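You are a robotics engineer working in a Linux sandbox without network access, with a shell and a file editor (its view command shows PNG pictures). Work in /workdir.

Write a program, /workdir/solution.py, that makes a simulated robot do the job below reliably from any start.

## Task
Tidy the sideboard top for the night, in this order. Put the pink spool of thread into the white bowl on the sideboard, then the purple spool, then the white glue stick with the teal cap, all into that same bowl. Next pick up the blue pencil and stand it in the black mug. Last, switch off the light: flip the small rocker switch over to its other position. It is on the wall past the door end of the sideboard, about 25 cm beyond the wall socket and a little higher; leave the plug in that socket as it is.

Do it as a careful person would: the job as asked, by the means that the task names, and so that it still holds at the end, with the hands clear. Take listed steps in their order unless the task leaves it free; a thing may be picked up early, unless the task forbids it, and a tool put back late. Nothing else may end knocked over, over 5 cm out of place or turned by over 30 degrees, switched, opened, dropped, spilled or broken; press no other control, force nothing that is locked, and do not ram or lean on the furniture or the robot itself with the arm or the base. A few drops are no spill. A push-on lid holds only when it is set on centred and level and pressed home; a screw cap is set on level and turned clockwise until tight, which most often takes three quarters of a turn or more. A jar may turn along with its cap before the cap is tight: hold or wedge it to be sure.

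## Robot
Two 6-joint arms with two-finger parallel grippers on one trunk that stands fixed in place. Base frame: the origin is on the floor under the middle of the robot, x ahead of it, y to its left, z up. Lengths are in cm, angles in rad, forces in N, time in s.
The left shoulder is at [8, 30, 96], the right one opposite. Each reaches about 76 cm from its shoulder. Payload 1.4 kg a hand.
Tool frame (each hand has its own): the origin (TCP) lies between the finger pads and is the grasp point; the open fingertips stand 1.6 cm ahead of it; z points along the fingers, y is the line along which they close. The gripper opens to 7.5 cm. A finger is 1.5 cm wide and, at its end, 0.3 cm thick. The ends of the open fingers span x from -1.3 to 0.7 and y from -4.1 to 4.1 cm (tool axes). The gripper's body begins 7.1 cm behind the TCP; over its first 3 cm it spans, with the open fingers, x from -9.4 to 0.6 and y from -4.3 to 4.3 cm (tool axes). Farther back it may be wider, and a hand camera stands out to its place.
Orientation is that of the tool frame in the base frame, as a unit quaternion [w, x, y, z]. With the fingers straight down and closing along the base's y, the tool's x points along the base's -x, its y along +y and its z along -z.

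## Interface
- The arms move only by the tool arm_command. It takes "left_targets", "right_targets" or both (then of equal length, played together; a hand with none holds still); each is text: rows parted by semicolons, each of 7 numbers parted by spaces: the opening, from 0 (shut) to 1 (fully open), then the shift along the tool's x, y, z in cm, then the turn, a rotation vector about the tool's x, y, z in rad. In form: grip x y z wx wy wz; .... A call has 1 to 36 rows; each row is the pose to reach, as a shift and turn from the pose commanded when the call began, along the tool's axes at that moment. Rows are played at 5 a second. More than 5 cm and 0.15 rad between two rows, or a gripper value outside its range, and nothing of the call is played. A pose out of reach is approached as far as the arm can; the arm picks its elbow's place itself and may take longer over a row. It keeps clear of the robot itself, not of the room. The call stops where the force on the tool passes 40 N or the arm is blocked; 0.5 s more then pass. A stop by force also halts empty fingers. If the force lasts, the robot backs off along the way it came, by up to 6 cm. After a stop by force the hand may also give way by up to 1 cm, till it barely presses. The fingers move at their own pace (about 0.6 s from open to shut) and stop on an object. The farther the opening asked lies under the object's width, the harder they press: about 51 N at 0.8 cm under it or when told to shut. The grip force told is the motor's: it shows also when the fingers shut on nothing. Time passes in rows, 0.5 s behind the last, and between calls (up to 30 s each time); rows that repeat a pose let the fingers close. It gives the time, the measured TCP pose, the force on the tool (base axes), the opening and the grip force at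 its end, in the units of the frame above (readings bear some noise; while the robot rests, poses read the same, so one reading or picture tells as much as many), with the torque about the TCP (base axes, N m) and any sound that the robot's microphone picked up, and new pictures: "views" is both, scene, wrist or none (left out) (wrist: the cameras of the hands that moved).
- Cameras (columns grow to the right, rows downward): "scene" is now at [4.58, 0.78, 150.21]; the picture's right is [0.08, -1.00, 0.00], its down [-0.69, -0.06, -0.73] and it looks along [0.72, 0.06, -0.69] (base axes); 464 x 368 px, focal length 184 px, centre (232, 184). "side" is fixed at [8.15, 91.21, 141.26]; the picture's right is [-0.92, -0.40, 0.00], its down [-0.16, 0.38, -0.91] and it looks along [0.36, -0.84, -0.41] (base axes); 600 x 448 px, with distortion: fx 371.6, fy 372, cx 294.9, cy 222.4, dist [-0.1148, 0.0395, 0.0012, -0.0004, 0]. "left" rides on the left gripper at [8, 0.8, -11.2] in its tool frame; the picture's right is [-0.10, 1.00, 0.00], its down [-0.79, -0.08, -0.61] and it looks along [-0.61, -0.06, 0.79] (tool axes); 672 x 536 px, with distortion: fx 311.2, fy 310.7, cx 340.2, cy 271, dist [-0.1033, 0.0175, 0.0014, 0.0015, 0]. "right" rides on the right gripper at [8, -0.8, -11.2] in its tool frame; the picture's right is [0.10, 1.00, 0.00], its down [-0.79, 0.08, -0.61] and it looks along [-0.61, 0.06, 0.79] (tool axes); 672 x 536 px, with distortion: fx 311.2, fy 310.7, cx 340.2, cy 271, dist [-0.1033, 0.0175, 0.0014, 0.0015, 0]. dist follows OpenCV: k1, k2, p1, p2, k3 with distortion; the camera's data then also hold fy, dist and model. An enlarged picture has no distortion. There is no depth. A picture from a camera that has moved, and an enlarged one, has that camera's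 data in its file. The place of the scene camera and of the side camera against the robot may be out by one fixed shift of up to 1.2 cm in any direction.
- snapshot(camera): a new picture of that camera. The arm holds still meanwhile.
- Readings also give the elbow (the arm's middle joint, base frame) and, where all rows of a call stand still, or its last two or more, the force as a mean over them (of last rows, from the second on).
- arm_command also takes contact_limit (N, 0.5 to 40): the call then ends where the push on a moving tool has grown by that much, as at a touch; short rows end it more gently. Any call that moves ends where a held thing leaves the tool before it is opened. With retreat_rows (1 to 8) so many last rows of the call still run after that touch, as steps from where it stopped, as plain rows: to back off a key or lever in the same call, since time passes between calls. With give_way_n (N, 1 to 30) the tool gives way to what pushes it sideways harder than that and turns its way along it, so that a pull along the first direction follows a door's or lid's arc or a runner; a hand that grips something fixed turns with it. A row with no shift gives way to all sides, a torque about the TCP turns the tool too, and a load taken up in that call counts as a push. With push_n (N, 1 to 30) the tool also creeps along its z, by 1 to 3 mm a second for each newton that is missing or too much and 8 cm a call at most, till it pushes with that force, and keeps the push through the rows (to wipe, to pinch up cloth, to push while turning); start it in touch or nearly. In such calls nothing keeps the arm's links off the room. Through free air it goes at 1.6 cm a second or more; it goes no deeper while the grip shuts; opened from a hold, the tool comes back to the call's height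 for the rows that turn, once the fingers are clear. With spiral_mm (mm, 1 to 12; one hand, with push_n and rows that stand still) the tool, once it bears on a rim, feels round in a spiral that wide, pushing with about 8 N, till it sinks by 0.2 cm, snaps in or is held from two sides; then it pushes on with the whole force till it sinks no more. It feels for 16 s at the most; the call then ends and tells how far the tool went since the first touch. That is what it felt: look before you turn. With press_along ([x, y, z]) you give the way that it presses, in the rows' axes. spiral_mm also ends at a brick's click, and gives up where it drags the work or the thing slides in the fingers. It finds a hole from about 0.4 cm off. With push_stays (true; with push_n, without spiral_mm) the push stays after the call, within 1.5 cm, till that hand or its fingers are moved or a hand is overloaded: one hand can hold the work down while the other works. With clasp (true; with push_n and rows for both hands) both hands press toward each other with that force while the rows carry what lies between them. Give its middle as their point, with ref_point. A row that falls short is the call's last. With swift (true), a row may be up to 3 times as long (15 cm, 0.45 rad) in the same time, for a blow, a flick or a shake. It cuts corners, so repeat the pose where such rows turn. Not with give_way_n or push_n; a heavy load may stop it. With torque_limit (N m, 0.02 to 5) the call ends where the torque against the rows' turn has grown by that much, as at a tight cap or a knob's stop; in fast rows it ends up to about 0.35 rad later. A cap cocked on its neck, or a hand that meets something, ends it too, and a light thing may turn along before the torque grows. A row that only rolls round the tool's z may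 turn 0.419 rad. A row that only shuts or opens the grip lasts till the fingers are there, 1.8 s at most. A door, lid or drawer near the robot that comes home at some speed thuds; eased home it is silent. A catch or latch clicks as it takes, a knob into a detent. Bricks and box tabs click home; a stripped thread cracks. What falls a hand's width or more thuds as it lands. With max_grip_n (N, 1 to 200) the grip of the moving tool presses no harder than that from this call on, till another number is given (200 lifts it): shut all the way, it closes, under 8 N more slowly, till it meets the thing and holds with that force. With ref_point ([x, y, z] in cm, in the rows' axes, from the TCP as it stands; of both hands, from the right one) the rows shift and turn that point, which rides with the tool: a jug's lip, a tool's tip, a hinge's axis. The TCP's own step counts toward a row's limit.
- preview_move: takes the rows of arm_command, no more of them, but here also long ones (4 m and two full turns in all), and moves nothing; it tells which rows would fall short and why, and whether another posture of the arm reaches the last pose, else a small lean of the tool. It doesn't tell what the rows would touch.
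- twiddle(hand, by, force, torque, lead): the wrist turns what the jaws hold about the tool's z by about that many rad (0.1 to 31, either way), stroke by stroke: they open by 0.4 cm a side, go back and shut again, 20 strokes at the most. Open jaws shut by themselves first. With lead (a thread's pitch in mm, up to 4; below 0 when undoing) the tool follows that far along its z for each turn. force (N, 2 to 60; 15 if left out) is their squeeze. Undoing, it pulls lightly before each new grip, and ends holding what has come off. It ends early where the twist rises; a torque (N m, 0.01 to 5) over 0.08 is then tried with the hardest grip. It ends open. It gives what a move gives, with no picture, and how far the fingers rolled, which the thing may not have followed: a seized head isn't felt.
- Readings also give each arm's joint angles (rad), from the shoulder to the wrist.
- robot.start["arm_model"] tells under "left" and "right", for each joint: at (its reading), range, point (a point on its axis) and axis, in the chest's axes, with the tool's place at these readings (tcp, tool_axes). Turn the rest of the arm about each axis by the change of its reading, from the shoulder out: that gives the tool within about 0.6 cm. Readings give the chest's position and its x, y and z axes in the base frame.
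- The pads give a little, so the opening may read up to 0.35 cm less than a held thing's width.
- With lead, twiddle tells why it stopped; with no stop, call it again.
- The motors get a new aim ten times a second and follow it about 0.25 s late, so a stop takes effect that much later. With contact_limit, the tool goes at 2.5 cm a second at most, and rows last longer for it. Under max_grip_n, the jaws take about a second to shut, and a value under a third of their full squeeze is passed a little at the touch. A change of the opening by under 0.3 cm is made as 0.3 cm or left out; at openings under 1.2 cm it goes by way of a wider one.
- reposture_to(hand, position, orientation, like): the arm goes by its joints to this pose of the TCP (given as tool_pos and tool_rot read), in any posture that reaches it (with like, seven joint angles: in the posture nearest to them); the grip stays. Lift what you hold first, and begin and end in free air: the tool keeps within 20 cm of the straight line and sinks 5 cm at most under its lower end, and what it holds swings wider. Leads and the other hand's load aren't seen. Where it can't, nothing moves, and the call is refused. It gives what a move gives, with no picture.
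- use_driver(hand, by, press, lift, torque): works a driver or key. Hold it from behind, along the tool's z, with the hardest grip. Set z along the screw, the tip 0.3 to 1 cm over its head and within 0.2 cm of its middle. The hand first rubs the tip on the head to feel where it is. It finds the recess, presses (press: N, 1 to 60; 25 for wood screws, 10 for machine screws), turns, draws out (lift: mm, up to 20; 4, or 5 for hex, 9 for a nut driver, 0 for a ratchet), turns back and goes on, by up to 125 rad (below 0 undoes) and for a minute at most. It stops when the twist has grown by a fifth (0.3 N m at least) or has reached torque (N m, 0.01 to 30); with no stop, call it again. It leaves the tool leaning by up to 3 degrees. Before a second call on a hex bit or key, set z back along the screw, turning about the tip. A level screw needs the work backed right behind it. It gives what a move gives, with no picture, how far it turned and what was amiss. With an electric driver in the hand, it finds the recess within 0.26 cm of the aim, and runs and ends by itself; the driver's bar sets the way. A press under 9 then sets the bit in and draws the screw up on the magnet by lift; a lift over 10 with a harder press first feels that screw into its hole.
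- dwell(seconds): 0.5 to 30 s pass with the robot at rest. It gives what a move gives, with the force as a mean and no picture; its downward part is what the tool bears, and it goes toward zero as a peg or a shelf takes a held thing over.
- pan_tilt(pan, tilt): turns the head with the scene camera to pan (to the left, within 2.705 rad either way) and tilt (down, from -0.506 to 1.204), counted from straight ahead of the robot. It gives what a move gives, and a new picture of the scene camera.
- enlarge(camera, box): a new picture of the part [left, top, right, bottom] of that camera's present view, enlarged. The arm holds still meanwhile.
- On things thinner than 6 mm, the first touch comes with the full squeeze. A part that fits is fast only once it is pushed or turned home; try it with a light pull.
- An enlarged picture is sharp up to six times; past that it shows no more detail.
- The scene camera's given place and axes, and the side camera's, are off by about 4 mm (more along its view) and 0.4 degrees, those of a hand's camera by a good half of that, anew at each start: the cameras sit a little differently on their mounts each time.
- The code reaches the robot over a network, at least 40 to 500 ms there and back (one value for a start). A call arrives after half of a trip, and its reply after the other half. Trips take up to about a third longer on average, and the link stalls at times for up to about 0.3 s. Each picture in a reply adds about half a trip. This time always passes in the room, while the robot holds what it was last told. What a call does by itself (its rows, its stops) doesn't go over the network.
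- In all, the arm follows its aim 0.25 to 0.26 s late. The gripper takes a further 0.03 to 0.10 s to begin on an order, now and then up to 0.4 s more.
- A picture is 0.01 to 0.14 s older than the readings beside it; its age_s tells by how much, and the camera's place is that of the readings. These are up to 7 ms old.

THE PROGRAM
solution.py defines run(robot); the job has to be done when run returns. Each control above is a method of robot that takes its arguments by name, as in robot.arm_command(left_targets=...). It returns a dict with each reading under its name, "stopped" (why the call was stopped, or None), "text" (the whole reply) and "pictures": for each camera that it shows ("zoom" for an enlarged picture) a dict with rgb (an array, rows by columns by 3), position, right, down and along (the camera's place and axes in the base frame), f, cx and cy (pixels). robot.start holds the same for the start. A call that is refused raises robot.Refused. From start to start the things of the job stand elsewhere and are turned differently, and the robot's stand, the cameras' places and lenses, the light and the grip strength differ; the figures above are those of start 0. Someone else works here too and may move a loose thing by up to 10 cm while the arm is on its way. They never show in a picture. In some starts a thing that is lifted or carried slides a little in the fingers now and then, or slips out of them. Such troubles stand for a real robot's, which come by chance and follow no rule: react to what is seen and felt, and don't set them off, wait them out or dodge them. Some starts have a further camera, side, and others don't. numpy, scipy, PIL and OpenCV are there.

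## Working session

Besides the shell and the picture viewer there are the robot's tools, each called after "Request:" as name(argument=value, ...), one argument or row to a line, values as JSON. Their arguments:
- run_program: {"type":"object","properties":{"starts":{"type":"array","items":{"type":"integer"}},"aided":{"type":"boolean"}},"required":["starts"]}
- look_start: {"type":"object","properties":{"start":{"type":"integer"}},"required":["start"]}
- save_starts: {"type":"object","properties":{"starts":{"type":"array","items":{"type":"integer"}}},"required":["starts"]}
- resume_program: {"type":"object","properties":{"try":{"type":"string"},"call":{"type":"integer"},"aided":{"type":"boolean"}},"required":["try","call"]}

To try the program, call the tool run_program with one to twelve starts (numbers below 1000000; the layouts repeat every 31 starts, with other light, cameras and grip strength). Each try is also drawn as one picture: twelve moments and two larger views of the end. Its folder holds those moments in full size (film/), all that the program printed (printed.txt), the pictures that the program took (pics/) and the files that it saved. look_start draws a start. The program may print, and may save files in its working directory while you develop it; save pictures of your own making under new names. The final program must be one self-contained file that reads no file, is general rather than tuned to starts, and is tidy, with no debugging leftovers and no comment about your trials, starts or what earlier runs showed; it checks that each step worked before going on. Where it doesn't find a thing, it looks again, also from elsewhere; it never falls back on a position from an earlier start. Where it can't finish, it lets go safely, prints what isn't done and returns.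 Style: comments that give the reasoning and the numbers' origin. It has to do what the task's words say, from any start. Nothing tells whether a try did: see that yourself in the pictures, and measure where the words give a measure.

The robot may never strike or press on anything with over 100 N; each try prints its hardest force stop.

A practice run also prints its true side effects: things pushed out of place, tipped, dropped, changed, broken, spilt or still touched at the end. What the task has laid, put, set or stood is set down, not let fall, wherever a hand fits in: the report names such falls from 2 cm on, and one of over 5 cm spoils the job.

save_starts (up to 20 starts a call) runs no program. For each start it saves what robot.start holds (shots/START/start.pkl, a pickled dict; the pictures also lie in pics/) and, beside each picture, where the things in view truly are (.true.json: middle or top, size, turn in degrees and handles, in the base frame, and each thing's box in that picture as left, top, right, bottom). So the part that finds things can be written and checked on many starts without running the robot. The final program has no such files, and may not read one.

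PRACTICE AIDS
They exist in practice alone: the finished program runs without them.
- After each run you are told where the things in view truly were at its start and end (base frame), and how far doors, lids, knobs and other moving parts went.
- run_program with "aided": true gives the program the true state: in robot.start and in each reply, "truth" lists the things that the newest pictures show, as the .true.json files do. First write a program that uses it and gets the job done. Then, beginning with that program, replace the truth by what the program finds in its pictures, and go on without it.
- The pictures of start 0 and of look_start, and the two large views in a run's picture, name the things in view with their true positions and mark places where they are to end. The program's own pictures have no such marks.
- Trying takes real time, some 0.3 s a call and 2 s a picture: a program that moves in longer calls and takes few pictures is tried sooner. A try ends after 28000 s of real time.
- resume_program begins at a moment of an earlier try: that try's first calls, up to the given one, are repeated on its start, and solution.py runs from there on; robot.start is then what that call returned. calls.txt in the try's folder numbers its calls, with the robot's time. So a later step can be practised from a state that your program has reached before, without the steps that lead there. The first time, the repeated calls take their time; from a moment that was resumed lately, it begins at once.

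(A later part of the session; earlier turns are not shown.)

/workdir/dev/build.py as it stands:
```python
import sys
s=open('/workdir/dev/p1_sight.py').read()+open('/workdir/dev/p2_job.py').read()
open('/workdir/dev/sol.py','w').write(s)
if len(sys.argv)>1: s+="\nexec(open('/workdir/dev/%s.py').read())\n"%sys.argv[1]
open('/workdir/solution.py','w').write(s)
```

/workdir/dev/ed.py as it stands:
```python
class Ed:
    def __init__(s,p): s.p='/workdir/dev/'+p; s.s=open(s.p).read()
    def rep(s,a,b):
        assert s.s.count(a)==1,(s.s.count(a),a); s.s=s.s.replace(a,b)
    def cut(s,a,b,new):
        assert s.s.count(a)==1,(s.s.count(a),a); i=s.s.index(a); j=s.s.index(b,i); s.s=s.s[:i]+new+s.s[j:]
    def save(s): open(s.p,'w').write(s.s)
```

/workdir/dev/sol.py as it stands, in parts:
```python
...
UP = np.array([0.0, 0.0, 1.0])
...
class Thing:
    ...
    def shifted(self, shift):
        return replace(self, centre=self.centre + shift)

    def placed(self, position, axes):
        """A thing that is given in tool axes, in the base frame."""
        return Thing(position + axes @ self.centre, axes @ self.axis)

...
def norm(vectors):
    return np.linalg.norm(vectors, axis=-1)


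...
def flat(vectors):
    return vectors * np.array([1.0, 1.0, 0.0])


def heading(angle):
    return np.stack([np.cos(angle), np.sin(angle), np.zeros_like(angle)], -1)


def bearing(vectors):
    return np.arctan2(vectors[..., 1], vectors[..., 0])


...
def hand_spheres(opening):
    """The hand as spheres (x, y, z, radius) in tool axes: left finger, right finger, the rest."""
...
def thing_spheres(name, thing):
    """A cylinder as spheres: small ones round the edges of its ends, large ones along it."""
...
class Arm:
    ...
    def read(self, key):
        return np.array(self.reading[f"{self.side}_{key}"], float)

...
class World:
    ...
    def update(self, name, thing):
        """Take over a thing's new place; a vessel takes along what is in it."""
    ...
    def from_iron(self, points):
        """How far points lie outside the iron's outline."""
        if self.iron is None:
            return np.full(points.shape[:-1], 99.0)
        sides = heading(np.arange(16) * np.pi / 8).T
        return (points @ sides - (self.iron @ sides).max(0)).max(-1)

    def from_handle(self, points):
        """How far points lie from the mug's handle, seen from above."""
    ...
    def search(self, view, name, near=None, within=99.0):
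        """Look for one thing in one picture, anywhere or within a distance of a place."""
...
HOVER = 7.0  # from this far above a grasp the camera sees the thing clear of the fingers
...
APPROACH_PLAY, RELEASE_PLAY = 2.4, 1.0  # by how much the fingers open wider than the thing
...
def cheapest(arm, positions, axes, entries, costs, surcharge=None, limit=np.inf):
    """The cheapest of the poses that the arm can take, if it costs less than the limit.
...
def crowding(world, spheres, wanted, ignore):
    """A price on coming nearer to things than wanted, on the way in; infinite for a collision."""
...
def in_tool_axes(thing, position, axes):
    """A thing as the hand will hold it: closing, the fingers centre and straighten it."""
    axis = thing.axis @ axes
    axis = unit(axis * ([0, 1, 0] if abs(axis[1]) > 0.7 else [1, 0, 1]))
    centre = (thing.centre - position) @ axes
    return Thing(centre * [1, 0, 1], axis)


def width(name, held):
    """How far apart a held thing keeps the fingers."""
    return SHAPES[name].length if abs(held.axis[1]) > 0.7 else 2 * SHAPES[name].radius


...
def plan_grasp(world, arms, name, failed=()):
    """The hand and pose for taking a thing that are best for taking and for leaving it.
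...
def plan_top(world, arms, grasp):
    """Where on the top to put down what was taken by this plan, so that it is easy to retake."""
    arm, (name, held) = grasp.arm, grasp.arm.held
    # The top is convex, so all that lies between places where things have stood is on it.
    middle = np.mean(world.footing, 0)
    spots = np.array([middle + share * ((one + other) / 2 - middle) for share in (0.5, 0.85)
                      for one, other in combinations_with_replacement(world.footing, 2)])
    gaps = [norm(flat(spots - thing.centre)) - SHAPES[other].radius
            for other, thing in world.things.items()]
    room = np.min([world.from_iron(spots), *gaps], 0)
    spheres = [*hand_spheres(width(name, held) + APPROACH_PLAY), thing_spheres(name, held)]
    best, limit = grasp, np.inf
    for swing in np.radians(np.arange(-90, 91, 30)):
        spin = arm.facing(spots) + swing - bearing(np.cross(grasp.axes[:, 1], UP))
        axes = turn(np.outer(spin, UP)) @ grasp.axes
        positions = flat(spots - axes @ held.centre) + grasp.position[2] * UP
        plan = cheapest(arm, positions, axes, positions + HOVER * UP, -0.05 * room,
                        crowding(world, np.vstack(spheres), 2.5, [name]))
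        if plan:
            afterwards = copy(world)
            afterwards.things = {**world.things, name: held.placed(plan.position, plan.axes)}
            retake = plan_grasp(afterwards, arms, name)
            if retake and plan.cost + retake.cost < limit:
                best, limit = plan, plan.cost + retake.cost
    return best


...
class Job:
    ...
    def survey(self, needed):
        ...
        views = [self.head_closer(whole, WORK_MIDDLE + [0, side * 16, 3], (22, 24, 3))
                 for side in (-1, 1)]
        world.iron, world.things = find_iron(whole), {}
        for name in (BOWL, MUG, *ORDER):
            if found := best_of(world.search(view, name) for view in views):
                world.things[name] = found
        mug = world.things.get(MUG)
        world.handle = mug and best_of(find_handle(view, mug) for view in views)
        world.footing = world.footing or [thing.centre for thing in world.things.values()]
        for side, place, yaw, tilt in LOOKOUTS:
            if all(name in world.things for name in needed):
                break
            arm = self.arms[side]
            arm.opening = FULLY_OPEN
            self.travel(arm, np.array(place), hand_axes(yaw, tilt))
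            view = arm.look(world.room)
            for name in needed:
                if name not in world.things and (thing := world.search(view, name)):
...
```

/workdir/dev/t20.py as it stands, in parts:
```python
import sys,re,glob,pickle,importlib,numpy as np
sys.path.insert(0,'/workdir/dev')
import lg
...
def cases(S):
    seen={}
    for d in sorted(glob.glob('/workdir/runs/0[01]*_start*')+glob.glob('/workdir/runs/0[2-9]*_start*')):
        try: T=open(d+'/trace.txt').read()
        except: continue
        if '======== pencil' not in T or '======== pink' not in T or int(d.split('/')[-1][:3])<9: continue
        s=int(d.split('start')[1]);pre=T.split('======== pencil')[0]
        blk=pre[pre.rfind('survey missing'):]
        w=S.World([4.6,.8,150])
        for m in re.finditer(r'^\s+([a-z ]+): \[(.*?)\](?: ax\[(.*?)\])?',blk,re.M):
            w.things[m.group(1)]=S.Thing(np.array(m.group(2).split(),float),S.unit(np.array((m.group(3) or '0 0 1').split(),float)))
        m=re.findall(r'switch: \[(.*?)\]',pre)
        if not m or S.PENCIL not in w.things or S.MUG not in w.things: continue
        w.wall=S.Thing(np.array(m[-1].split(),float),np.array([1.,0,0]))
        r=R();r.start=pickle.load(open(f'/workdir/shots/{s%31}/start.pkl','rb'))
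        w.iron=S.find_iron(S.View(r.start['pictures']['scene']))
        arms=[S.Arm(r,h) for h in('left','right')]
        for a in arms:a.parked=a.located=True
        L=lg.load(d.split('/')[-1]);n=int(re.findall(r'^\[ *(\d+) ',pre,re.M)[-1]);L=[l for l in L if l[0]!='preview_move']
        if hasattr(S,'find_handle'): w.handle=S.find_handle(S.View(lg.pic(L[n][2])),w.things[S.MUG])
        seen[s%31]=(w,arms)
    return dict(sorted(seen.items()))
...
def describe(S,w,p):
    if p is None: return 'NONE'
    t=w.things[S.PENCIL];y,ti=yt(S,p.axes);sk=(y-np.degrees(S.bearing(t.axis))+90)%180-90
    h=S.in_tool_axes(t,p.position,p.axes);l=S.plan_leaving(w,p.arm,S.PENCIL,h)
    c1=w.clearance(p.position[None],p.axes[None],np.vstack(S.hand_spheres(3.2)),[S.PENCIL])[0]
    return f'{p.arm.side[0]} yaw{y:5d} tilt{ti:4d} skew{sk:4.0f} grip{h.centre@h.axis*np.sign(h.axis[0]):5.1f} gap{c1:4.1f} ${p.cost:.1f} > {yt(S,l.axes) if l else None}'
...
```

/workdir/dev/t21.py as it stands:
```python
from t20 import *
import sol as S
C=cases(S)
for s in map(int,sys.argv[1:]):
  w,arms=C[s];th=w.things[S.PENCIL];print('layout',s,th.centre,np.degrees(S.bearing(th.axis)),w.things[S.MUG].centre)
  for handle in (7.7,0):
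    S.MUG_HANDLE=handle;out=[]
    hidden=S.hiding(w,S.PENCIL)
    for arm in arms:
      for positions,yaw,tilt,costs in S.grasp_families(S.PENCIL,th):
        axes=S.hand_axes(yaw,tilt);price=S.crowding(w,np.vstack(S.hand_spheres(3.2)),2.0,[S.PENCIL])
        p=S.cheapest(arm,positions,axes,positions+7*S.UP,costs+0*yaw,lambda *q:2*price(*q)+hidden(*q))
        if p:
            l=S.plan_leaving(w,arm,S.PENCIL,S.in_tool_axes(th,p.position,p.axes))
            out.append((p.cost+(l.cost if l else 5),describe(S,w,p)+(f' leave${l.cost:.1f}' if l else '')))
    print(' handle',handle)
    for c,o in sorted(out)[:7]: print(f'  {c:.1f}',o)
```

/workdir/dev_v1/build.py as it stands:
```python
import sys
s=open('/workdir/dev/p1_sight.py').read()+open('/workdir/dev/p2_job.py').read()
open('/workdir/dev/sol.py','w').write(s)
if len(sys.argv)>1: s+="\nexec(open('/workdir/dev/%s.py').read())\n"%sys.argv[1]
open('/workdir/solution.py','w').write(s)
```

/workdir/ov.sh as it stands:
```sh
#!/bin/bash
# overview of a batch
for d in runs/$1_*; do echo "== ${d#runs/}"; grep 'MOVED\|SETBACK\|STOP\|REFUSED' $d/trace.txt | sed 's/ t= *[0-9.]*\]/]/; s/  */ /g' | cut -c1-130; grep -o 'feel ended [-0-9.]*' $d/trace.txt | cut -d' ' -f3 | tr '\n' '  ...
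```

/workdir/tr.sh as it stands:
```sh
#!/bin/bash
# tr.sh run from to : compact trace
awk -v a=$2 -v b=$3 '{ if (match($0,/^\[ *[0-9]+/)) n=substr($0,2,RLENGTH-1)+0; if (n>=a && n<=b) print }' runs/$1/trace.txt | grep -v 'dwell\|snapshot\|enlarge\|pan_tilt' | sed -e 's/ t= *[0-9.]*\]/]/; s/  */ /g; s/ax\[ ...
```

Request:
run_program(
  starts=[55,63,65,66,67,69,71,82],
  aided=true,
)

```text
start 55: the program ran to its end; ended at 292 s after 187 calls; force stops 0; side effects: none; picture: runs/020_start55/film.png
truly, at the start (base frame, cm): thread spool middle [52.7, 0.8, 82.1], turned 3.0 degrees; finished blue flower bowl middle [54.0, 15.0, 83.0], turned 90.0 degrees; thread spool middle [39.5, 0.7, 82.1], turned -14.0 degrees; glue stick middle [47.0, -5.5, 84.8], turned -132.0 degrees; pencil middle [43.0, 37.5, 80.4], turned -140.0 degrees; mug middle [59.7, 37.8, 84.7], turned -28.0 degrees; light switch rocker middle [78.4, -30.0, 119.3], turned to 7.0 degrees (shut -7.0, open 7.0); iron heat dial middle [68.8, 14.5, 88.5], turned to 0.0 degrees (shut 0.0, open 270.0); iron middle [68.8, 16.0, 88.2], turned -90.0 degrees; silicone iron rest middle [68.8, 16.0, 80.3], turned -90.0 degrees; gift card middle [47.8, 67.0, 80.2], its own corners [[44.5, 73.6, 80.0], [43.6, 60.9, 80.0], [51.1, 60.4, 80.0], [52.0, 73.1, 80.0]], 100% lying open; iron cord middle [70.8, -7.7, 73.8]; top sideboard drawer middle [52.2, 62.0, 63.0], slid to 0.0 (shut 0.0, open 30.8); ink pad middle [67.8, 64.0, 80.8], turned -90.0 degrees
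truly, at the end (base frame, cm): thread spool middle [51.3, 15.1, 82.6], turned 55.0 degrees; finished blue flower bowl middle [54.0, 15.0, 83.0], turned 90.0 degrees; thread spool middle [55.2, 13.3, 82.6], turned -31.0 degrees; glue stick middle [56.1, 16.6, 85.3], turned -130.0 degrees; pencil middle [57.0, 40.1, 87.8], turned -47.0 degrees; mug middle [59.7, 37.8, 84.7], turned -28.0 degrees; light switch rocker middle [78.4, -30.0, 119.3], turned to -7.0 degrees (shut -7.0, open 7.0); gift card middle [47.8, 67.0, 80.2], its own corners [[44.5, 73.6, 80.0], [43.6, 60.9, 80.0], [51.1, 60.4, 80.0], [52.0, 73.1, 80.0]], 100% lying open
truly, parts that move: light switch rocker turns from -7 (shut) to 7 (open) degrees: 7 at the start, -7 to 7 on the way, -7 at the end; iron heat dial turns from 0 (shut) to 270 (open) degrees: 0 at the start, 0 to 0 on the way, 0 at the end; top sideboard drawer slides from 0 (shut) to 308 (open) mm: 0 at the start, 0 to 0 on the way, 0 at the end; right sideboard door turns from 0 (shut) to 108 (open) degrees: 0 at the start, 0 to 0 on the way, 0 at the end
All done.

start 63: the program ran to its end; ended at 283 s after 175 calls; force stops 0; side effects: none; picture: runs/020_start63/film.png
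truly, at the start (base frame, cm): thread spool middle [49.1, 2.5, 82.1], turned 62.0 degrees; finished blue flower bowl middle [42.8, 15.8, 83.0], turned 3.0 degrees; thread spool middle [43.8, 4.8, 82.1], turned -26.0 degrees; glue stick middle [33.2, 2.7, 84.8], turned 89.0 degrees; pencil middle [32.5, 25.9, 80.4], turned 86.0 degrees; mug middle [41.8, 41.4, 84.7], turned 177.0 degrees; light switch rocker middle [68.4, -30.0, 119.3], turned to 7.0 degrees (shut -7.0, open 7.0); iron heat dial middle [58.8, 14.5, 88.5], turned to 0.0 degrees (shut 0.0, open 270.0); iron middle [58.8, 16.0, 88.2], turned -90.0 degrees; silicone iron rest middle [58.8, 16.0, 80.3], turned -90.0 degrees; iron cord middle [60.8, -7.7, 73.8]; ink pad middle [57.8, 64.0, 80.8], turned -90.0 degrees; iron plug middle [68.8, -6.0, 104.0], turned -90.0 degrees; top sideboard drawer middle [42.2, 62.0, 63.0], slid to 0.0 (shut 0.0, open 30.8)
truly, at the end (base frame, cm): thread spool middle [40.4, 15.8, 82.6], turned 41.0 degrees; finished blue flower bowl middle [42.8, 15.8, 83.0], turned 3.0 degrees; glue stick middle [44.4, 17.7, 85.3], turned 138.0 degrees; pencil middle [44.1, 43.1, 87.8], turned 74.0 degrees; mug middle [41.8, 41.4, 84.7], turned 177.0 degrees; light switch rocker middle [68.4, -30.0, 119.3], turned to -7.0 degrees (shut -7.0, open 7.0); ink pad middle [57.8, 64.0, 80.8], turned -90.0 degrees
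truly, parts that move: light switch rocker turns from -7 (shut) to 7 (open) degrees: 7 at the start, -7 to 7 on the way, -7 at the end; iron heat dial turns from 0 (shut) to 270 (open) degrees: 0 at the start, 0 to 0 on the way, 0 at the end; top sideboard drawer slides from 0 (shut) to 308 (open) mm: 0 at the start, 0 to 0 on the way, 0 at the end; right sideboard door turns from 0 (shut) to 108 (open) degrees: 0 at the start, 0 to 0 on the way, 0 at the end
All done.

start 65: the program ran to its end; ended at 284 s after 178 calls; force stops 0; side effects: none; picture: runs/020_start65/film.png
truly, at the start (base frame, cm): thread spool middle [37.2, -7.3, 82.1], turned 98.0 degrees; finished blue flower bowl middle [46.1, 11.7, 83.0], turned -100.0 degrees; thread spool middle [43.8, -0.9, 82.1], turned 66.0 degrees; glue stick middle [50.5, -5.1, 84.8], turned -168.0 degrees; pencil middle [34.0, 18.1, 80.4], turned 88.0 degrees; mug middle [46.5, 35.1, 84.7], turned -143.0 degrees; light switch rocker middle [73.4, -35.0, 119.3], turned to 7.0 degrees (shut -7.0, open 7.0); iron heat dial middle [63.8, 9.5, 88.5], turned to 0.0 degrees (shut 0.0, open 270.0); silicone iron rest middle [63.8, 11.0, 80.3], turned -90.0 degrees; iron middle [63.8, 11.0, 88.2], turned -90.0 degrees; gift card middle [42.8, 62.0, 80.2], its own corners [[39.5, 68.6, 80.0], [38.6, 55.9, 80.0], [46.1, 55.4, 80.0], [47.0, 68.1, 80.0]], 100% lying open; iron cord middle [65.8, -12.7, 73.8]; ink pad middle [62.8, 59.0, 80.8], turned -90.0 degrees; top sideboard drawer middle [47.2, 57.0, 63.0], slid to 0.0 (shut 0.0, open 30.8); iron plug middle [73.8, -11.0, 104.0], turned -90.0 degrees
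truly, at the end (base frame, cm): thread spool middle [43.8, 11.7, 82.6], turned 143.0 degrees; finished blue flower bowl middle [46.1, 11.7, 83.0], turned -100.0 degrees; thread spool middle [47.5, 13.7, 82.6], turned 82.0 degrees; glue stick middle [48.1, 9.2, 85.3], turned -153.0 degrees; pencil middle [47.2, 38.9, 88.7], turned 104.0 degrees; mug middle [46.5, 35.1, 84.7], turned -143.0 degrees; light switch rocker middle [73.4, -35.0, 119.3], turned to -7.0 degrees (shut -7.0, open 7.0); ink pad middle [62.8, 59.0, 80.8], turned -90.0 degrees
truly, parts that move: light switch rocker turns from -7 (shut) to 7 (open) degrees: 7 at the start, -7 to 7 on the way, -7 at the end; iron heat dial turns from 0 (shut) to 270 (open) degrees: 0 at the start, 0 to 0 on the way, 0 at the end; top sideboard drawer slides from 0 (shut) to 308 (open) mm: 0 at the start, 0 to 0 on the way, 0 at the end; right sideboard door turns from 0 (shut) to 108 (open) degrees: 0 at the start, 0 to 0 on the way, 0 at the end
All done.

start 66: the program ran to its end; ended at 351 s after 216 calls; force stops 0; side effects: none; picture: runs/020_start66/film.png
truly, at the start (base frame, cm): thread spool middle [53.8, -2.4, 82.1], turned -87.0 degrees; finished blue flower bowl middle [49.0, 10.0, 83.0], turned 90.0 degrees; thread spool middle [36.0, -9.2, 82.1], turned 113.0 degrees; glue stick middle [45.3, -4.3, 84.8], turned -140.0 degrees; pencil middle [40.2, 28.9, 80.4], turned -27.0 degrees; mug middle [47.0, 42.4, 84.7], turned 93.0 degrees; light switch rocker middle [73.4, -35.0, 119.3], turned to 7.0 degrees (shut -7.0, open 7.0); iron heat dial middle [63.8, 9.5, 88.5], turned to 0.0 degrees (shut 0.0, open 270.0); silicone iron rest middle [63.8, 11.0, 80.3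], turned -90.0 degrees; iron middle [63.8, 11.0, 88.2], turned -90.0 degrees; gift card middle [42.8, 62.0, 80.2], its own corners [[39.5, 68.6, 80.0], [38.6, 55.9, 80.0], [46.1, 55.4, 80.0], [47.0, 68.1, 80.0]], 100% lying open; iron cord middle [65.8, -12.7, 73.8]; ink pad middle [62.8, 59.0, 80.8], turned -90.0 degrees; top sideboard drawer middle [47.2, 57.0, 63.0], slid to 0.0 (shut 0.0, open 30.8); iron plug middle [73.8, -11.0, 104.0], turned -90.0 degrees
truly, at the end (base frame, cm): thread spool middle [46.6, 20.2, 82.6], turned -29.0 degrees; finished blue flower bowl middle [45.9, 17.4, 83.0], turned 91.0 degrees; thread spool middle [43.9, 16.0, 82.6], turned -175.0 degrees; glue stick middle [48.7, 16.0, 85.3], turned -119.0 degrees; pencil middle [47.5, 42.4, 87.8], turned -106.0 degrees; mug middle [47.0, 42.4, 84.7], turned 93.0 degrees; light switch rocker middle [73.4, -35.0, 119.3], turned to -7.0 degrees (shut -7.0, open 7.0); gift card middle [42.8, 62.0, 80.2], its own corners [[39.5, 68.6, 80.0], [38.6, 55.9, 80.0], [46.1, 55.4, 80.0], [47.0, 68.1, 80.0]], 100% lying open; stained plywood gift tag middle [42.8, 79.0, 80.1], turned -81.0 degrees; ink pad middle [62.8, 59.0, 80.8], turned -90.0 degrees
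truly, parts that move: light switch rocker turns from -7 (shut) to 7 (open) degrees: 7 at the start, -7 to 7 on the way, -7 at the end; iron heat dial turns from 0 (shut) to 270 (open) degrees: 0 at the start, 0 to 0 on the way, 0 at the end; top sideboard drawer slides from 0 (shut) to 308 (open) mm: 0 at the start, 0 to 0 on the way, 0 at the end; right sideboard door turns from 0 (shut) to 108 (open) degrees: 0 at the start, 0 to 0 on the way, 0 at the end
Setback with the pencil: there is no free way into the mug
All done.

start 67: the program ran to its end; ended at 321 s after 180 calls; force stops 0; side effects: none; picture: runs/020_start67/film.png
truly, at the start (base frame, cm): thread spool middle [34.4, -4.6, 82.1], turned 68.0 degrees; finished blue flower bowl middle [41.3, 7.7, 83.0], turned -165.0 degrees; thread spool middle [40.4, -12.9, 82.1], turned -141.0 degrees; glue stick middle [29.1, -6.7, 84.8], turned -64.0 degrees; pencil middle [35.9, 28.0, 80.4], turned -106.0 degrees; mug middle [47.6, 33.7, 84.7], turned -135.0 degrees; light switch rocker middle [68.4, -40.0, 119.3], turned to 7.0 degrees (shut -7.0, open 7.0); gift card middle [37.8, 57.0, 80.2], its own corners [[34.5, 63.6, 80.0], [33.6, 50.9, 80.0], [41.1, 50.4, 80.0], [42.0, 63.1, 80.0]], 100% lying open; iron cord middle [60.8, -17.7, 73.8]; ink pad middle [57.8, 54.0, 80.8], turned -90.0 degrees; silicone iron rest middle [58.8, 6.0, 80.3], turned -90.0 degrees; iron heat dial middle [58.8, 4.5, 88.5], turned to 0.0 degrees (shut 0.0, open 270.0); iron middle [58.8, 6.0, 88.2], turned -90.0 degrees; top sideboard drawer middle [42.2, 52.0, 63.0], slid to 0.0 (shut 0.0, open 30.8); iron plug middle [68.8, -16.0, 104.0], turned -90.0 degrees; craft stamp middle [59.8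, 66.0, 83.9], turned -90.0 degrees
truly, at the end (base frame, cm): thread spool middle [39.4, 8.6, 82.6], turned 36.0 degrees; finished blue flower bowl middle [41.3, 7.7, 83.0], turned -165.0 degrees; thread spool middle [43.1, 9.0, 82.6], turned -145.0 degrees; glue stick middle [41.5, 5.1, 85.3], turned -34.0 degrees; pencil middle [49.8, 37.7, 88.7], turned 62.0 degrees; mug middle [47.6, 33.7, 84.7], turned -135.0 degrees; light switch rocker middle [68.4, -40.0, 119.3], turned to -7.0 degrees (shut -7.0, open 7.0); gift card middle [37.8, 57.0, 80.2], its own corners [[34.5, 63.6, 80.0], [33.6, 50.9, 80.0], [41.1, 50.4, 80.0], [42.0, 63.1, 80.0]], 100% lying open; iron plug middle [68.8, -16.0, 104.0], turned -90.0 degrees; ink pad middle [57.8, 54.0, 80.8], turned -90.0 degrees; iron cord middle [60.8, -17.7, 73.8]
truly, parts that move: light switch rocker turns from -7 (shut) to 7 (open) degrees: 7 at the start, -7 to 7 on the way, -7 at the end; iron heat dial turns from 0 (shut) to 270 (open) degrees: 0 at the start, 0 to 0 on the way, 0 at the end; top sideboard drawer slides from 0 (shut) to 308 (open) mm: 0 at the start, 0 to 0 on the way, 0 at the end; right sideboard door turns from 0 (shut) to 108 (open) degrees: 0 at the start, 0 to 0 on the way, 0 at the end
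All done.

start 69: the program ran to its end; ended at 283 s after 176 calls; force stops 0; side effects: none; picture: runs/020_start69/film.png
truly, at the start (base frame, cm): thread spool middle [35.6, -14.6, 82.1], turned -24.0 degrees; finished blue flower bowl middle [44.0, 5.0, 83.0], turned 90.0 degrees; thread spool middle [33.5, -5.6, 82.1], turned 103.0 degrees; glue stick middle [29.5, 8.5, 84.8], turned -68.0 degrees; pencil middle [34.3, 26.7, 80.4], turned -75.0 degrees; mug middle [49.8, 30.3, 84.7], turned -78.0 degrees; light switch rocker middle [68.4, -40.0, 119.3], turned to 7.0 degrees (shut -7.0, open 7.0); gift card middle [37.8, 57.0, 80.2], its own corners [[34.5, 63.6, 80.0], [33.6, 50.9, 80.0], [41.1, 50.4, 80.0], [42.0, 63.1, 80.0]], 100% lying open; iron cord middle [60.8, -17.7, 73.8]; ink pad middle [57.8, 54.0, 80.8], turned -90.0 degrees; silicone iron rest middle [58.8, 6.0, 80.3], turned -90.0 degrees; iron heat dial middle [58.8, 4.5, 88.5], turned to 0.0 degrees (shut 0.0, open 270.0); iron middle [58.8, 6.0, 88.2], turned -90.0 degrees; top sideboard drawer middle [42.2, 52.0, 63.0], slid to 0.0 (shut 0.0, open 30.8); iron plug middle [68.8, -16.0, 104.0], turned -90.0 degrees; craft stamp middle [59.8, 66.0, 83.9], turned -90.0 degrees
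truly, at the end (base frame, cm): thread spool middle [41.4, 5.5, 82.6], turned -51.0 degrees; finished blue flower bowl middle [44.0, 5.0, 83.0], turned 90.0 degrees; thread spool middle [45.5, 2.6, 82.6], turned 99.0 degrees; glue stick middle [45.4, 6.7, 85.3], turned -60.0 degrees; pencil middle [49.0, 35.0, 88.9], turned 93.0 degrees; mug middle [49.8, 30.3, 84.7], turned -78.0 degrees; light switch rocker middle [68.4, -40.0, 119.3], turned to -6.9 degrees (shut -7.0, open 7.0); gift card middle [37.8, 57.0, 80.2], its own corners [[34.5, 63.6, 80.0], [33.6, 50.9, 80.0], [41.1, 50.4, 80.0], [42.0, 63.1, 80.0]], 100% lying open; iron plug middle [68.8, -16.0, 104.0], turned -90.0 degrees; ink pad middle [57.8, 54.0, 80.8], turned -90.0 degrees; iron cord middle [60.8, -17.7, 73.8]
truly, parts that move: light switch rocker turns from -7 (shut) to 7 (open) degrees: 7 at the start, -6.9 to 7 on the way, -6.9 at the end; iron heat dial turns from 0 (shut) to 270 (open) degrees: 0 at the start, 0 to 0 on the way, 0 at the end; top sideboard drawer slides from 0 (shut) to 308 (open) mm: 0 at the start, 0 to 0 on the way, 0 at the end; right sideboard door turns from 0 (shut) to 108 (open) degrees: 0 at the start, 0 to 0 on the way, 0 at the end
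All done.

start 71: the program ran to its end; ended at 332 s after 176 calls; force stops 0; side effects: none; picture: runs/020_start71/film.png
truly, at the start (base frame, cm): thread spool middle [42.5, 0.2, 82.1], turned 175.0 degrees; finished blue flower bowl middle [53.8, 12.0, 83.0], turned -91.0 degrees; thread spool middle [53.5, -2.0, 82.1], turned -62.0 degrees; glue stick middle [44.9, -4.9, 84.8], turned 122.0 degrees; pencil middle [44.0, 28.5, 80.4], turned 15.0 degrees; mug middle [56.3, 42.1, 84.7], turned 168.0 degrees; light switch rocker middle [78.4, -30.0, 119.3], turned to 7.0 degrees (shut -7.0, open 7.0); iron heat dial middle [68.8, 14.5, 88.5], turned to 0.0 degrees (shut 0.0, open 270.0); iron middle [68.8, 16.0, 88.2], turned -90.0 degrees; silicone iron rest middle [68.8, 16.0, 80.3], turned -90.0 degrees; gift card middle [47.8, 67.0, 80.2], its own corners [[44.5, 73.6, 80.0], [43.6, 60.9, 80.0], [51.1, 60.4, 80.0], [52.0, 73.1, 80.0]], 100% lying open; iron cord middle [70.8, -7.7, 73.8]; top sideboard drawer middle [52.2, 62.0, 63.0], slid to 0.0 (shut 0.0, open 30.8); ink pad middle [67.8, 64.0, 80.8], turned -90.0 degrees
truly, at the end (base frame, cm): thread spool middle [51.3, 11.9, 82.6], turned -123.0 degrees; finished blue flower bowl middle [53.8, 12.0, 83.0], turned -91.0 degrees; thread spool middle [55.2, 10.2, 82.6], turned -111.0 degrees; glue stick middle [55.4, 13.6, 85.3], turned 122.0 degrees; pencil middle [58.0, 44.6, 88.8], turned 98.0 degrees; mug middle [56.3, 42.1, 84.7], turned 168.0 degrees; light switch rocker middle [78.4, -30.0, 119.3], turned to -6.9 degrees (shut -7.0, open 7.0); gift card middle [47.8, 67.0, 80.2], its own corners [[44.5, 73.6, 80.0], [43.6, 60.9, 80.0], [51.1, 60.4, 80.0],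 [52.0, 73.1, 80.0]], 100% lying open
truly, parts that move: light switch rocker turns from -7 (shut) to 7 (open) degrees: 7 at the start, -6.9 to 7 on the way, -6.9 at the end; iron heat dial turns from 0 (shut) to 270 (open) degrees: 0 at the start, 0 to 0 on the way, 0 at the end; top sideboard drawer slides from 0 (shut) to 308 (open) mm: 0 at the start, 0 to 0 on the way, 0 at the end; right sideboard door turns from 0 (shut) to 108 (open) degrees: 0 at the start, 0 to 0 on the way, 0 at the end
All done.

start 82: the program ran to its end; ended at 315 s after 176 calls; force stops 0; side effects: none; picture: runs/020_start82/film.png
truly, at the start (base frame, cm): thread spool middle [51.4, 0.1, 82.1], turned 90.0 degrees; finished blue flower bowl middle [49.0, 15.0, 83.0], turned 90.0 degrees; thread spool middle [36.2, -3.8, 82.1], turned -107.0 degrees; glue stick middle [36.3, 11.3, 84.8], turned 134.0 degrees; pencil middle [36.8, 32.6, 80.4], turned -126.0 degrees; mug middle [49.1, 34.2, 84.7], turned 90.0 degrees; light switch rocker middle [73.4, -30.0, 119.3], turned to 7.0 degrees (shut -7.0, open 7.0); iron heat dial middle [63.8, 14.5, 88.5], turned to 0.0 degrees (shut 0.0, open 270.0); iron middle [63.8, 16.0, 88.2], turned -90.0 degrees; silicone iron rest middle [63.8, 16.0, 80.3], turned -90.0 degrees; iron cord middle [65.8, -7.7, 73.8]; gift card middle [42.8, 67.0, 80.2], its own corners [[39.5, 73.6, 80.0], [38.6, 60.9, 80.0], [46.1, 60.4, 80.0], [47.0, 73.1, 80.0]], 100% lying open; ink pad middle [62.8, 64.0, 80.8], turned -90.0 degrees; top sideboard drawer middle [47.2, 62.0, 63.0], slid to 0.0 (shut 0.0, open 30.8); iron plug middle [73.8, -6.0, 104.0], turned -90.0 degrees
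truly, at the end (base frame, cm): thread spool middle [46.9, 15.3, 82.6], turned 120.0 degrees; finished blue flower bowl middle [49.0, 15.0, 83.0], turned 90.0 degrees; thread spool middle [50.4, 13.2, 82.6], turned -117.0 degrees; glue stick middle [50.3, 17.0, 85.3], turned 144.0 degrees; pencil middle [48.9, 35.3, 88.9], turned 109.0 degrees; mug middle [49.1, 34.2, 84.7], turned 90.0 degrees; light switch rocker middle [73.4, -30.0, 119.3], turned to -7.0 degrees (shut -7.0, open 7.0); gift card middle [42.8, 67.0, 80.2], its own corners [[39.5, 73.6, 80.0], [38.6, 60.9, 80.0], [46.1, 60.4, 80.0], [47.0, 73.1, 80.0]], 100% lying open; ink pad middle [62.8, 64.0, 80.8], turned -90.0 degrees
truly, parts that move: light switch rocker turns from -7 (shut) to 7 (open) degrees: 7 at the start, -7 to 7 on the way, -7 at the end; iron heat dial turns from 0 (shut) to 270 (open) degrees: 0 at the start, 0 to 0 on the way, 0 at the end; top sideboard drawer slides from 0 (shut) to 308 (open) mm: 0 at the start, 0 to 0 on the way, 0 at the end; right sideboard door turns from 0 (shut) to 108 (open) degrees: 0 at the start, 0 to 0 on the way, 0 at the end
All done.
```

```bash
cd /workdir && ./ov.sh 020 | cut -c1-150; python3 dev/pg.py 020 | cut -c1-170; grep -A8 'survey' runs/020_start63/trace.txt | tail -9 | cut -c1-120; tail -3 runs/020_start63/trace.txt | cut -c1-150
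```

```text
== 020_start55
[ 43] MOVED pink spool [51.7, 15.1, 82.8] [51.3, 15.1, 82.6] z [80.4, 85.2] [80.5, 84.8] tilt 0
[125] MOVED pencil [43.0, 37.5, 80.4] [43.7, 36.9, 80.5] z [79.9, 80.8] [80.0, 81.0] tilt 16
[157] MOVED pencil [58.3, 40.4, 89.1] [57.4, 40.7, 88.1] z [80.6, 97.6] [80.5, 95.6] tilt 75
[158] MOVED pencil [57.4, 40.7, 88.1] [57.0, 40.1, 87.8] z [80.5, 95.6] [80.5, 95.0] tilt 82
0.27 0.25 -0.19 -0.42 -0.19 0.02 
== 020_start63
[144] MOVED pencil [43.7, 42.9, 89.1] [44.1, 43.1, 87.8] z [80.6, 97.5] [80.6, 95.1] tilt 58
0.20 0.35 -0.20 -0.22 -0.77 0.17 
== 020_start65
[ 62] MOVED purple spool [43.8, -0.9, 82.1] [44.0, -1.3, 82.1] z [80.0, 84.3] [80.0, 84.3] tilt 0
[147] MOVED pencil [47.5, 38.0, 89.1] [47.2, 38.9, 88.7] z [80.7, 97.6] [80.6, 96.9] tilt 81
0.21 0.31 -0.15 -0.37 -0.48 0.22 
== 020_start66
[ 18] MOVED bowl [49.0, 10.0, 83.0] [46.5, 15.9, 83.0] z [80.0, 86.1] [80.0, 86.1] tilt 0
[ 19] MOVED bowl [46.5, 15.9, 83.0] [45.9, 17.4, 83.0] z [80.0, 86.1] [80.0, 86.1] tilt 0
[ 28] MOVED pink spool [53.8, -2.4, 82.1] [54.0, -2.7, 82.2] z [80.0, 84.3] [80.0, 84.3] tilt 0
[ 49] MOVED pink spool [46.6, 19.7, 83.0] [46.6, 20.2, 82.6] z [80.3, 85.7] [80.5, 84.8] tilt 0
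[133] SETBACK come_over_vessel there is no free way into the mug
[186] MOVED pencil [46.3, 42.4, 89.1] [47.5, 42.4, 87.8] z [80.6, 97.5] [80.5, 95.1] tilt 65
-0.13 0.41 0.12 0.21 -0.16 -0.19 0.47 -0.14 
== 020_start67
[130] MOVED pencil [35.9, 28.0, 80.4] [36.7, 27.7, 80.4] z [80.0, 80.8] [80.0, 80.8] tilt 7
[151] MOVED pencil [49.2, 36.8, 89.1] [49.8, 37.7, 88.7] z [80.6, 97.6] [80.6, 96.9] tilt 79
0.25 0.36 0.25 0.07 -0.71 -0.28 
== 020_start69
[ 42] MOVED pink spool [41.6, 5.2, 83.0] [41.6, 5.2, 82.6] z [80.9, 85.2] [80.5, 84.8] tilt 0
[ 77] MOVED pink spool [41.6, 5.4, 82.6] [41.4, 5.6, 82.6] z [80.5, 84.8] [80.5, 84.8] tilt 0
[146] MOVED pencil [49.1, 34.1, 89.1] [49.0, 35.0, 88.9] z [80.7, 97.6] [80.7, 97.1] tilt 87
-0.28 0.07 -0.15 -0.38 -0.47 -0.02 
== 020_start71
[ 28] MOVED pink spool [42.5, 0.2, 82.1] [42.2, 0.0, 82.2] z [80.0, 84.3] [80.0, 84.3] tilt 0
[ 42] MOVED pink spool [51.7, 11.9, 82.8] [51.3, 11.9, 82.6] z [80.4, 85.2] [80.5, 84.8] tilt 0
[125] MOVED pencil [44.0, 28.5, 80.4] [43.8, 29.3, 80.5] z [80.0, 80.8] [79.9, 81.0] tilt 10
[146] MOVED pencil [58.4, 43.6, 89.1] [58.0, 44.6, 88.8] z [80.7, 97.6] [80.6, 97.0] tilt 97
0.01 0.69 0.17 -0.19 -1.01 0.04 
== 020_start82
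[ 60] MOVED purple spool [36.2, -3.8, 82.1] [36.4, -3.6, 82.1] z [80.0, 84.3] [80.0, 84.3] tilt 0
[124] MOVED pencil [36.8, 32.6, 80.4] [37.2, 32.4, 80.4] z [79.9, 80.8] [80.0, 80.8] tilt 2
[146] MOVED pencil [49.6, 34.5, 89.1] [48.9, 35.3, 88.9] z [80.7, 97.6] [80.6, 97.1] tilt 94
0.05 -0.02 -0.01 -0.44 -0.56 -0.01 
020_start55 l [43.21 37.13] yaw 50 tilt 0 skew 10 grip 5.0 $0.81  feel-0.42 open=0.55 IH[-0.6  0.   0.8] sw-6.5
020_start63 l [32.24 26.4 ] yaw 86 tilt 0 skew 0 grip 3.6 $1.00  feel-0.22 open=0.54 IH[ 0.3 -0.   0. ] sw0.2
020_start65 l [33.61 18.  ] yaw 88 tilt -20 skew 0 grip 5.0 $0.76  feel-0.37 open=0.6 IH[-0.3  0.1 -0.1] sw2.0
020_start66 l [40.19 28.1 ] yaw -28 tilt 10 skew -1 grip 5.5 $7.05  feel0.21 open=0.6 IH[ 0.6  0.2 -0.1]  come_over_vessel there is no free way into the mug
020_start66 l [37.32 -7.65] yaw -170 tilt -20 skew 0 grip 5.0 $0.88  feel-0.19 open=0.62 IH[-0.9 -0.2 -0.2] sw2.8
020_start67 l [36.94 28.34] yaw -116 tilt 0 skew -10 grip 5.0 $1.19  feel0.07 open=0.58 IH[ 0.4 -0.1 -0.1] sw0.1
020_start69 l [34.66 26.19] yaw -75 tilt -10 skew 1 grip 3.6 $0.71  feel-0.38 open=0.61 IH[-0.1 -0.   0. ] sw1.0
020_start71 l [44.52 29.27] yaw 6 tilt 0 skew -10 grip 5.0 $0.66  feel-0.19 open=0.59 IH[ 0.6 -0.1  0. ] sw0.8
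020_start82 l [36.8  32.17] yaw -126 tilt -20 skew 0 grip 5.0 $0.90  feel-0.44 open=0.6 IH[0.  0.  0.1] sw0.6
[149 t= 243.5] survey missing=[]
              bowl: [42.9  15.9  83.05] ax[0. 0. 1.] s0.84 err[0.1  0.1  0.05]
              mug: [43.35 41.7  84.75] ax[0. 0. 1.] s0.62 err[-0.3   0.41  0.05]
              pink spool: [40.3  15.84 82.65] ax[0. 0. 1.] s0.75 err[-0.1   0.04  0.05]
              purple spool: [44.14 13.94 82.65] ax[0. 0. 1.] s0.85 err[0.04 0.04 0.05]
              glue stick: [44.41 17.9  85.35] ax[0. 0. 1.] s0.97 err[0.01 0.2  0.05]
              pencil: [43.35 41.7  89.1 ] ax[0. 0. 1.] s1.00 err[-0.75 -1.4   1.3 ] (0.7s)
[149 t= 243.5] put_away pencil -> True (2.7s)
[150 t= 246.4]    pan_tilt {'pan': -0.4, 'tilt': 0.45}
[175 t= 281.8] switch: [ 67.42 -29.78 120.43] ax[1. 0. 0.] s0.90 err[-0.98  0.22  1.13] (0.2s)
[175 t= 281.8] switch: [ 67.42 -29.78 120.43] ax[1. 0. 0.] s0.90 err[-0.98  0.22  1.13] lean=-0.774101395132799 (0.4s)
[175 t= 281.8] END
```

```bash
cd /workdir && ./tr.sh 020_start66 118 156 | grep -v '^ \|look\|rows=4' | cut -c1-150; ls runs/020_start66/pics | grep zoom.png | tr '\n' ' '; cd dev; python3 - <<'EOF'
import re
s=open('t21.py').read().replace("for handle in (7.7,0):","for handle in (7.7,):")
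open('t21.py','w').write(s)
EOF
python3 t21.py 4
```

```text
[118] survey missing=[]
[118] put_away glue stick -> True (3.3s)
[118] ======== pencil
[118] plan_grasp left [35.3 30.62 81.71] yt(-27, 10) $7.05 
[118] travel left [35.3 30.62 88.71] yt(-27, 10)
[119] l rows=14 pos=[35.55 30.78 89.27] F=[3. 2. 2.] open=3.35 
[121] register pencil moved=False offset=[-0.39 -0.39 -0.18] 
[121] notice False 
[121] inspect moved=False pencil: [40.19 28.1 80.4 ] ax[ 0.89 -0.46 -0. ] s1.00 err[-0.01 -0.8 0. ] 
[121] descend left [35.32 30.66 81.71] yt(-28, 10) $7.05
[126] feel line=[35.32 30.66 81.71]
[131] feel ended 0.21 past 
[132] plan_lift [6. 0. 7.] 
[133] l rows=10 pos=[40.95 30.55 88.31] F=[-3. -0. -2.] open=0.6 IH[ 0.6 0.2 -0.1] z[86.5, 87.3] 
[133] descend -> True held=(array([-5.17, -0. , 2.24]), array([-0.98, 0. , 0.17])) 
[133] place
[133] SETBACK come_over_vessel there is no free way into the mug
[133] plan_grasp left [37.17 -4.04 81.6 ] yt(-131, 0) $0.87 
[133] plan_grasp left [38.89 -2.54 81.71] yt(70, -10) $0.63 
[133] plan_grasp left [ 38.03 -12.16 81.76] yt(-80, 20) $2.20 
[133] plan_grasp left [ 40.38 -11.07 81.76] yt(-50, 20) $2.25 
[133] plan_grasp left [41.87 -8.95 81.76] yt(-20, 20) $2.21 (1.0s)
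[133] plan_grasp left [32.25 -8.1 81.76] yt(-170, -20) $0.59 
[133] plan_grasp left [37.17 -4.04 81.6 ] yt(-131, 0) $0.87 
[133] plan_top left [31.77 -8.18 81.71] yt(10, 10) $-0.38 (5.9s)
[133] travel left [31.77 -8.18 88.71] yt(10, 10)
[134] l rows=14 pos=[40.71 8.34 93.78] F=[-9. 6. -4.] open=0.6 IH[ 0.5 0.3 -0.1] z[91.7, 93.6] 
[135] l rows=13 pos=[31.8 -8.05 88.75] F=[-4. 5. -0.] open=0.6 IH[0.4 0.1 0.1] z[86.8, 87.8] 
[136] l rows=6 pos=[31.95 -8.32 86.27] F=[ 0. -0. 2.] open=0.6 IH[0.3 0.2 0.1] z[84.3, 85.3] 
[137] l rows=7 pos=[31.85 -8.26 83.21] F=[1. 0. 1.] open=0.6 IH[0.3 0.2 0. ] z[81.2, 82.3] 
[137] feel line=[31.77 -8.18 81.71]
[142] feel ended -0.16 past 
[143] l rows=10 pos=[31.62 -7.62 81.84] F=[-1. 1. 2.] open=3.05 
[144] l rows=8 pos=[31.82 -8.09 87.02] F=[ 1. 0. -3.] open=3.06 
[145] l rows=26 pos=[ 24.68 55.07 104.52] F=[2. 2. 2.] open=3.06 
[148] survey missing=[]
[148] plan_grasp left [32.4 -8.54 81.76] yt(-170, -20) $0.88 
[148] travel left [32.4 -8.54 88.76] yt(-170, -20)
[149] l rows=18 pos=[44. 30.15 97.5 ] F=[2. 1. 1.] open=3.06 
[150] l rows=18 pos=[31.97 -8.59 89. ] F=[-1. 2. 0.] open=3.06 
[152] register pencil moved=False offset=[-0.33 -0.81 0.03] 
[152] notice False 
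[152] inspect moved=False pencil: [37.32 -7.65 80.4 ] ax[0.98 0.18 0. ] s1.00 err[ 0.02 -0.95 0. ] 
[152] descend left [32.4 -8.54 81.76] yt(-170, -20) $0.88
012_zoom.png 013_zoom.png 015_zoom.png 016_zoom.png 024_zoom.png 065_zoom.png 066_zoom.png 075_zoom.png 107_zoom.png 108_zoom.png 113_zoom.png 142_zoom.png 143_zoom.png 177_zoom.png 178_zoom.png 205_zoom.png 207_zoom.png 224_zoom.png 225_zoom.png 227_zoom.png 228_zoom.png 233_zoom.png 237_zoom.png 250_zoom.png 251_zoom.png layout 4 [40.19 28.1  80.4 ] -27.332359492167686 [46.95 39.75 84.75]
 handle 7.7
  6.7 l yaw  -27 tilt  10 skew   0 grip -5.5 gap 2.0 $1.7 > None
  6.8 l yaw  -27 tilt  20 skew   0 grip -3.0 gap 2.0 $1.8 > None
  6.8 l yaw  -27 tilt  20 skew   0 grip -5.5 gap 2.0 $1.8 > None
  7.3 l yaw   -7 tilt   0 skew  20 grip -5.2 gap 2.0 $2.3 > None
  7.6 l yaw  -17 tilt  10 skew  10 grip -3.0 gap 1.6 $2.6 > None
  8.1 l yaw   -7 tilt -10 skew  20 grip -5.2 gap 1.9 $3.1 > None
  10.8 l yaw   -7 tilt   0 skew  20 grip -2.8 gap 1.1 $5.8 > None
```

```bash
cd /workdir && python3 - <<'EOF'
import sys; sys.path.insert(0,'/workdir/dev')
from ed import Ed
e=Ed('p2_job.py')
e.rep('''    spheres = [*hand_spheres(width(name, held) + APPROACH_PLAY), thing_spheres(name, held)]
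    best, limit = grasp, np.inf
''','''    body, inward = thing_spheres(name, held), world.room[:, 0]
    spheres = np.vstack([*hand_spheres(width(name, held) + APPROACH_PLAY), body])
    best, limit = grasp, np.inf
''')
e.rep('''        plan = cheapest(arm, positions, axes, positions + HOVER * UP, -0.05 * room,
                        crowding(world, np.vstack(spheres), 2.5, [name]))
''','''        # What reaches farther to the front than anything has stood may overhang the edge.
        front = positions @ inward + (inward @ axes @ body[:, :3].T).min(1)
        costs = 0.3 * (min(world.footing @ inward) - front).clip(0) - 0.05 * room
        plan = cheapest(arm, positions, axes, positions + HOVER * UP, costs,
                        crowding(world, spheres, 2.5, [name]))
''')
e.rep("        world.footing = world.footing or [thing.centre for thing in world.things.values()]\n",
      "        world.footing = world.footing or [thing.centre for thing in world.things.values()]\n")
e.save()
e=Ed('t20.py')
e.rep("        seen[s%31]=(w,arms)","""        first=T[T.find('survey missing'):].split('\\n')[1:7]
        w.footing=[np.array(re.search(r'\\[(.*?)\\]',l).group(1).split(),float) for l in first if l.startswith('  ')]
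        seen[s%31]=(w,arms)""")
e.save()
EOF
python3 dev/build.py; cd dev; cat > t24.py <<'EOF'
from t20 import *
import sol as S, copy, time
C=cases(S);rng=np.random.default_rng(int(sys.argv[1]));tally={}
def ok(w):
    P,M,B=(w.things[k] for k in(S.PENCIL,S.MUG,S.BOWL));pts=P.centre+np.outer(np.linspace(-8.6,8.6,20),P.axis)
    front=w.wall.centre[0]-42
    return (S.norm(S.flat(pts-M.centre)).min()>5.5 and w.from_handle(pts).min()>0.5 and S.norm(S.flat(pts-B.centre)).min()>8 and S.norm(S.flat(M.centre-B.centre))>13 and w.from_handle(B.centre[None])[0]>8
       and w.from_iron(pts).min()>2 and w.from_iron(M.centre)>7 and w.from_iron(B.centre)>8 and pts[:,0].min()>front-1 and P.centre[0]>front+2 and M.centre[0]>front+5 and B.centre[0]>front+7 and M.centre[0]<front+34)
todo=[(4,None)]*(sys.argv[1]=='0')+[(s,n) for s in C for n in (S.PENCIL,S.MUG,S.BOWL)]
for s,n in todo:
    w0,arms=C[s]
    for _ in range(200):
        w=copy.copy(w0);w.things=dict(w0.things)
        if n is None: break
        w.update(n,w.things[n].shifted(rng.uniform(5,10)*S.heading(np.array(rng.uniform(0,7)))))
        if n==S.MUG and rng.random()<.0: w.handle=w0.handle
        if ok(w): break
    else: continue
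    for a in arms:a.held=None
    p=S.plan_grasp(w,arms,S.PENCIL);d=describe(S,w,p);kind='direct'
    if p is None: kind='none'
    elif d.endswith('None'):
        kind='detour';th=w.things.pop(S.PENCIL);h=S.in_tool_axes(th,p.position,p.axes);p.arm.held=(S.PENCIL,h)
        q=S.plan_top(w,arms,p);w.things[S.PENCIL]=t=h.placed(q.position,q.axes);p.arm.held=None
        d+=f' => {t.centre[:2].round(0)} {np.degrees(S.bearing(t.axis)):.0f} front {t.centre[0]-8.6*abs(t.axis[0])-w.wall.centre[0]+42:.1f} '+describe(S,w,S.plan_grasp(w,arms,S.PENCIL))
    elif p.cost>2.5: kind='tight'
    tally[kind]=tally.get(kind,0)+1
    if kind!='direct': print(s,n,kind,d)
print(tally)
EOF
timeout 560 python3 t24.py 0 > /tmp/a.txt & timeout 560 python3 t24.py 1 > /tmp/b.txt; wait; cat /tmp/a.txt /tmp/b.txt | sed 's/  */ /g' | cut -c1-190
```

```text
4 None detour l yaw -27 tilt 10 skew 0 grip -5.5 gap 2.0 $7.1 > None => [45. -3.] 20 front 6.4 l yaw -160 tilt -20 skew 0 grip 5.0 gap 2.0 $0.9 > (13, 70)
1 mug tight l yaw -114 tilt 0 skew -20 grip 3.4 gap 1.8 $2.7 > (-3, 83)
3 pencil tight l yaw 108 tilt 0 skew 20 grip 3.4 gap 1.6 $3.2 > (8, 83)
4 mug detour l yaw -27 tilt 20 skew 0 grip -5.5 gap 1.8 $7.2 > None => [45. -4.] 18 front 6.0 l yaw -162 tilt -20 skew -0 grip 5.0 gap 2.0 $0.9 > (5, 70)
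5 pencil detour l yaw 76 tilt -20 skew 0 grip -5.5 gap 2.0 $7.1 > None => [37. 25.] 111 front 7.2 l yaw 111 tilt -20 skew -0 grip 5.0 gap 2.0 $0.8 > (7, 70)
14 bowl tight l yaw -99 tilt -20 skew -10 grip 4.9 gap 1.8 $3.0 > (20, 70)
23 bowl tight l yaw 81 tilt 10 skew 10 grip 3.5 gap 1.8 $2.8 > (-33, 86)
26 mug tight l yaw 80 tilt 10 skew -20 grip 3.4 gap 1.6 $4.7 > (-18, 86)
{'detour': 3, 'direct': 79, 'tight': 5}
3 pencil tight l yaw 98 tilt -20 skew 10 grip 4.9 gap 1.4 $5.5 > (8, 70)
4 pencil detour l yaw -27 tilt 20 skew 0 grip -5.5 gap 1.6 $7.9 > None => [45. -4.] 18 front 6.0 l yaw -162 tilt -20 skew -0 grip 5.0 gap 2.0 $0.9 > (13, 70)
4 mug detour l yaw -27 tilt 10 skew 0 grip -5.5 gap 2.0 $7.1 > None => [45. -3.] 20 front 6.4 l yaw -160 tilt -20 skew 0 grip 5.0 gap 2.0 $0.9 > (10, 70)
4 bowl tight l yaw -37 tilt 20 skew -10 grip 3.5 gap 1.6 $5.7 > (-17, 89)
17 mug tight l yaw -107 tilt 0 skew -20 grip 3.4 gap 1.7 $2.7 > (-8, 83)
23 bowl tight l yaw 81 tilt 10 skew 10 grip 3.5 gap 1.8 $2.8 > (-33, 86)
{'direct': 80, 'tight': 4, 'detour': 2}
```

```bash
cd /workdir && awk 'length>100' dev/p1_sight.py dev/p2_job.py; python3 dev/build.py shim
```

```text
(no output)
```

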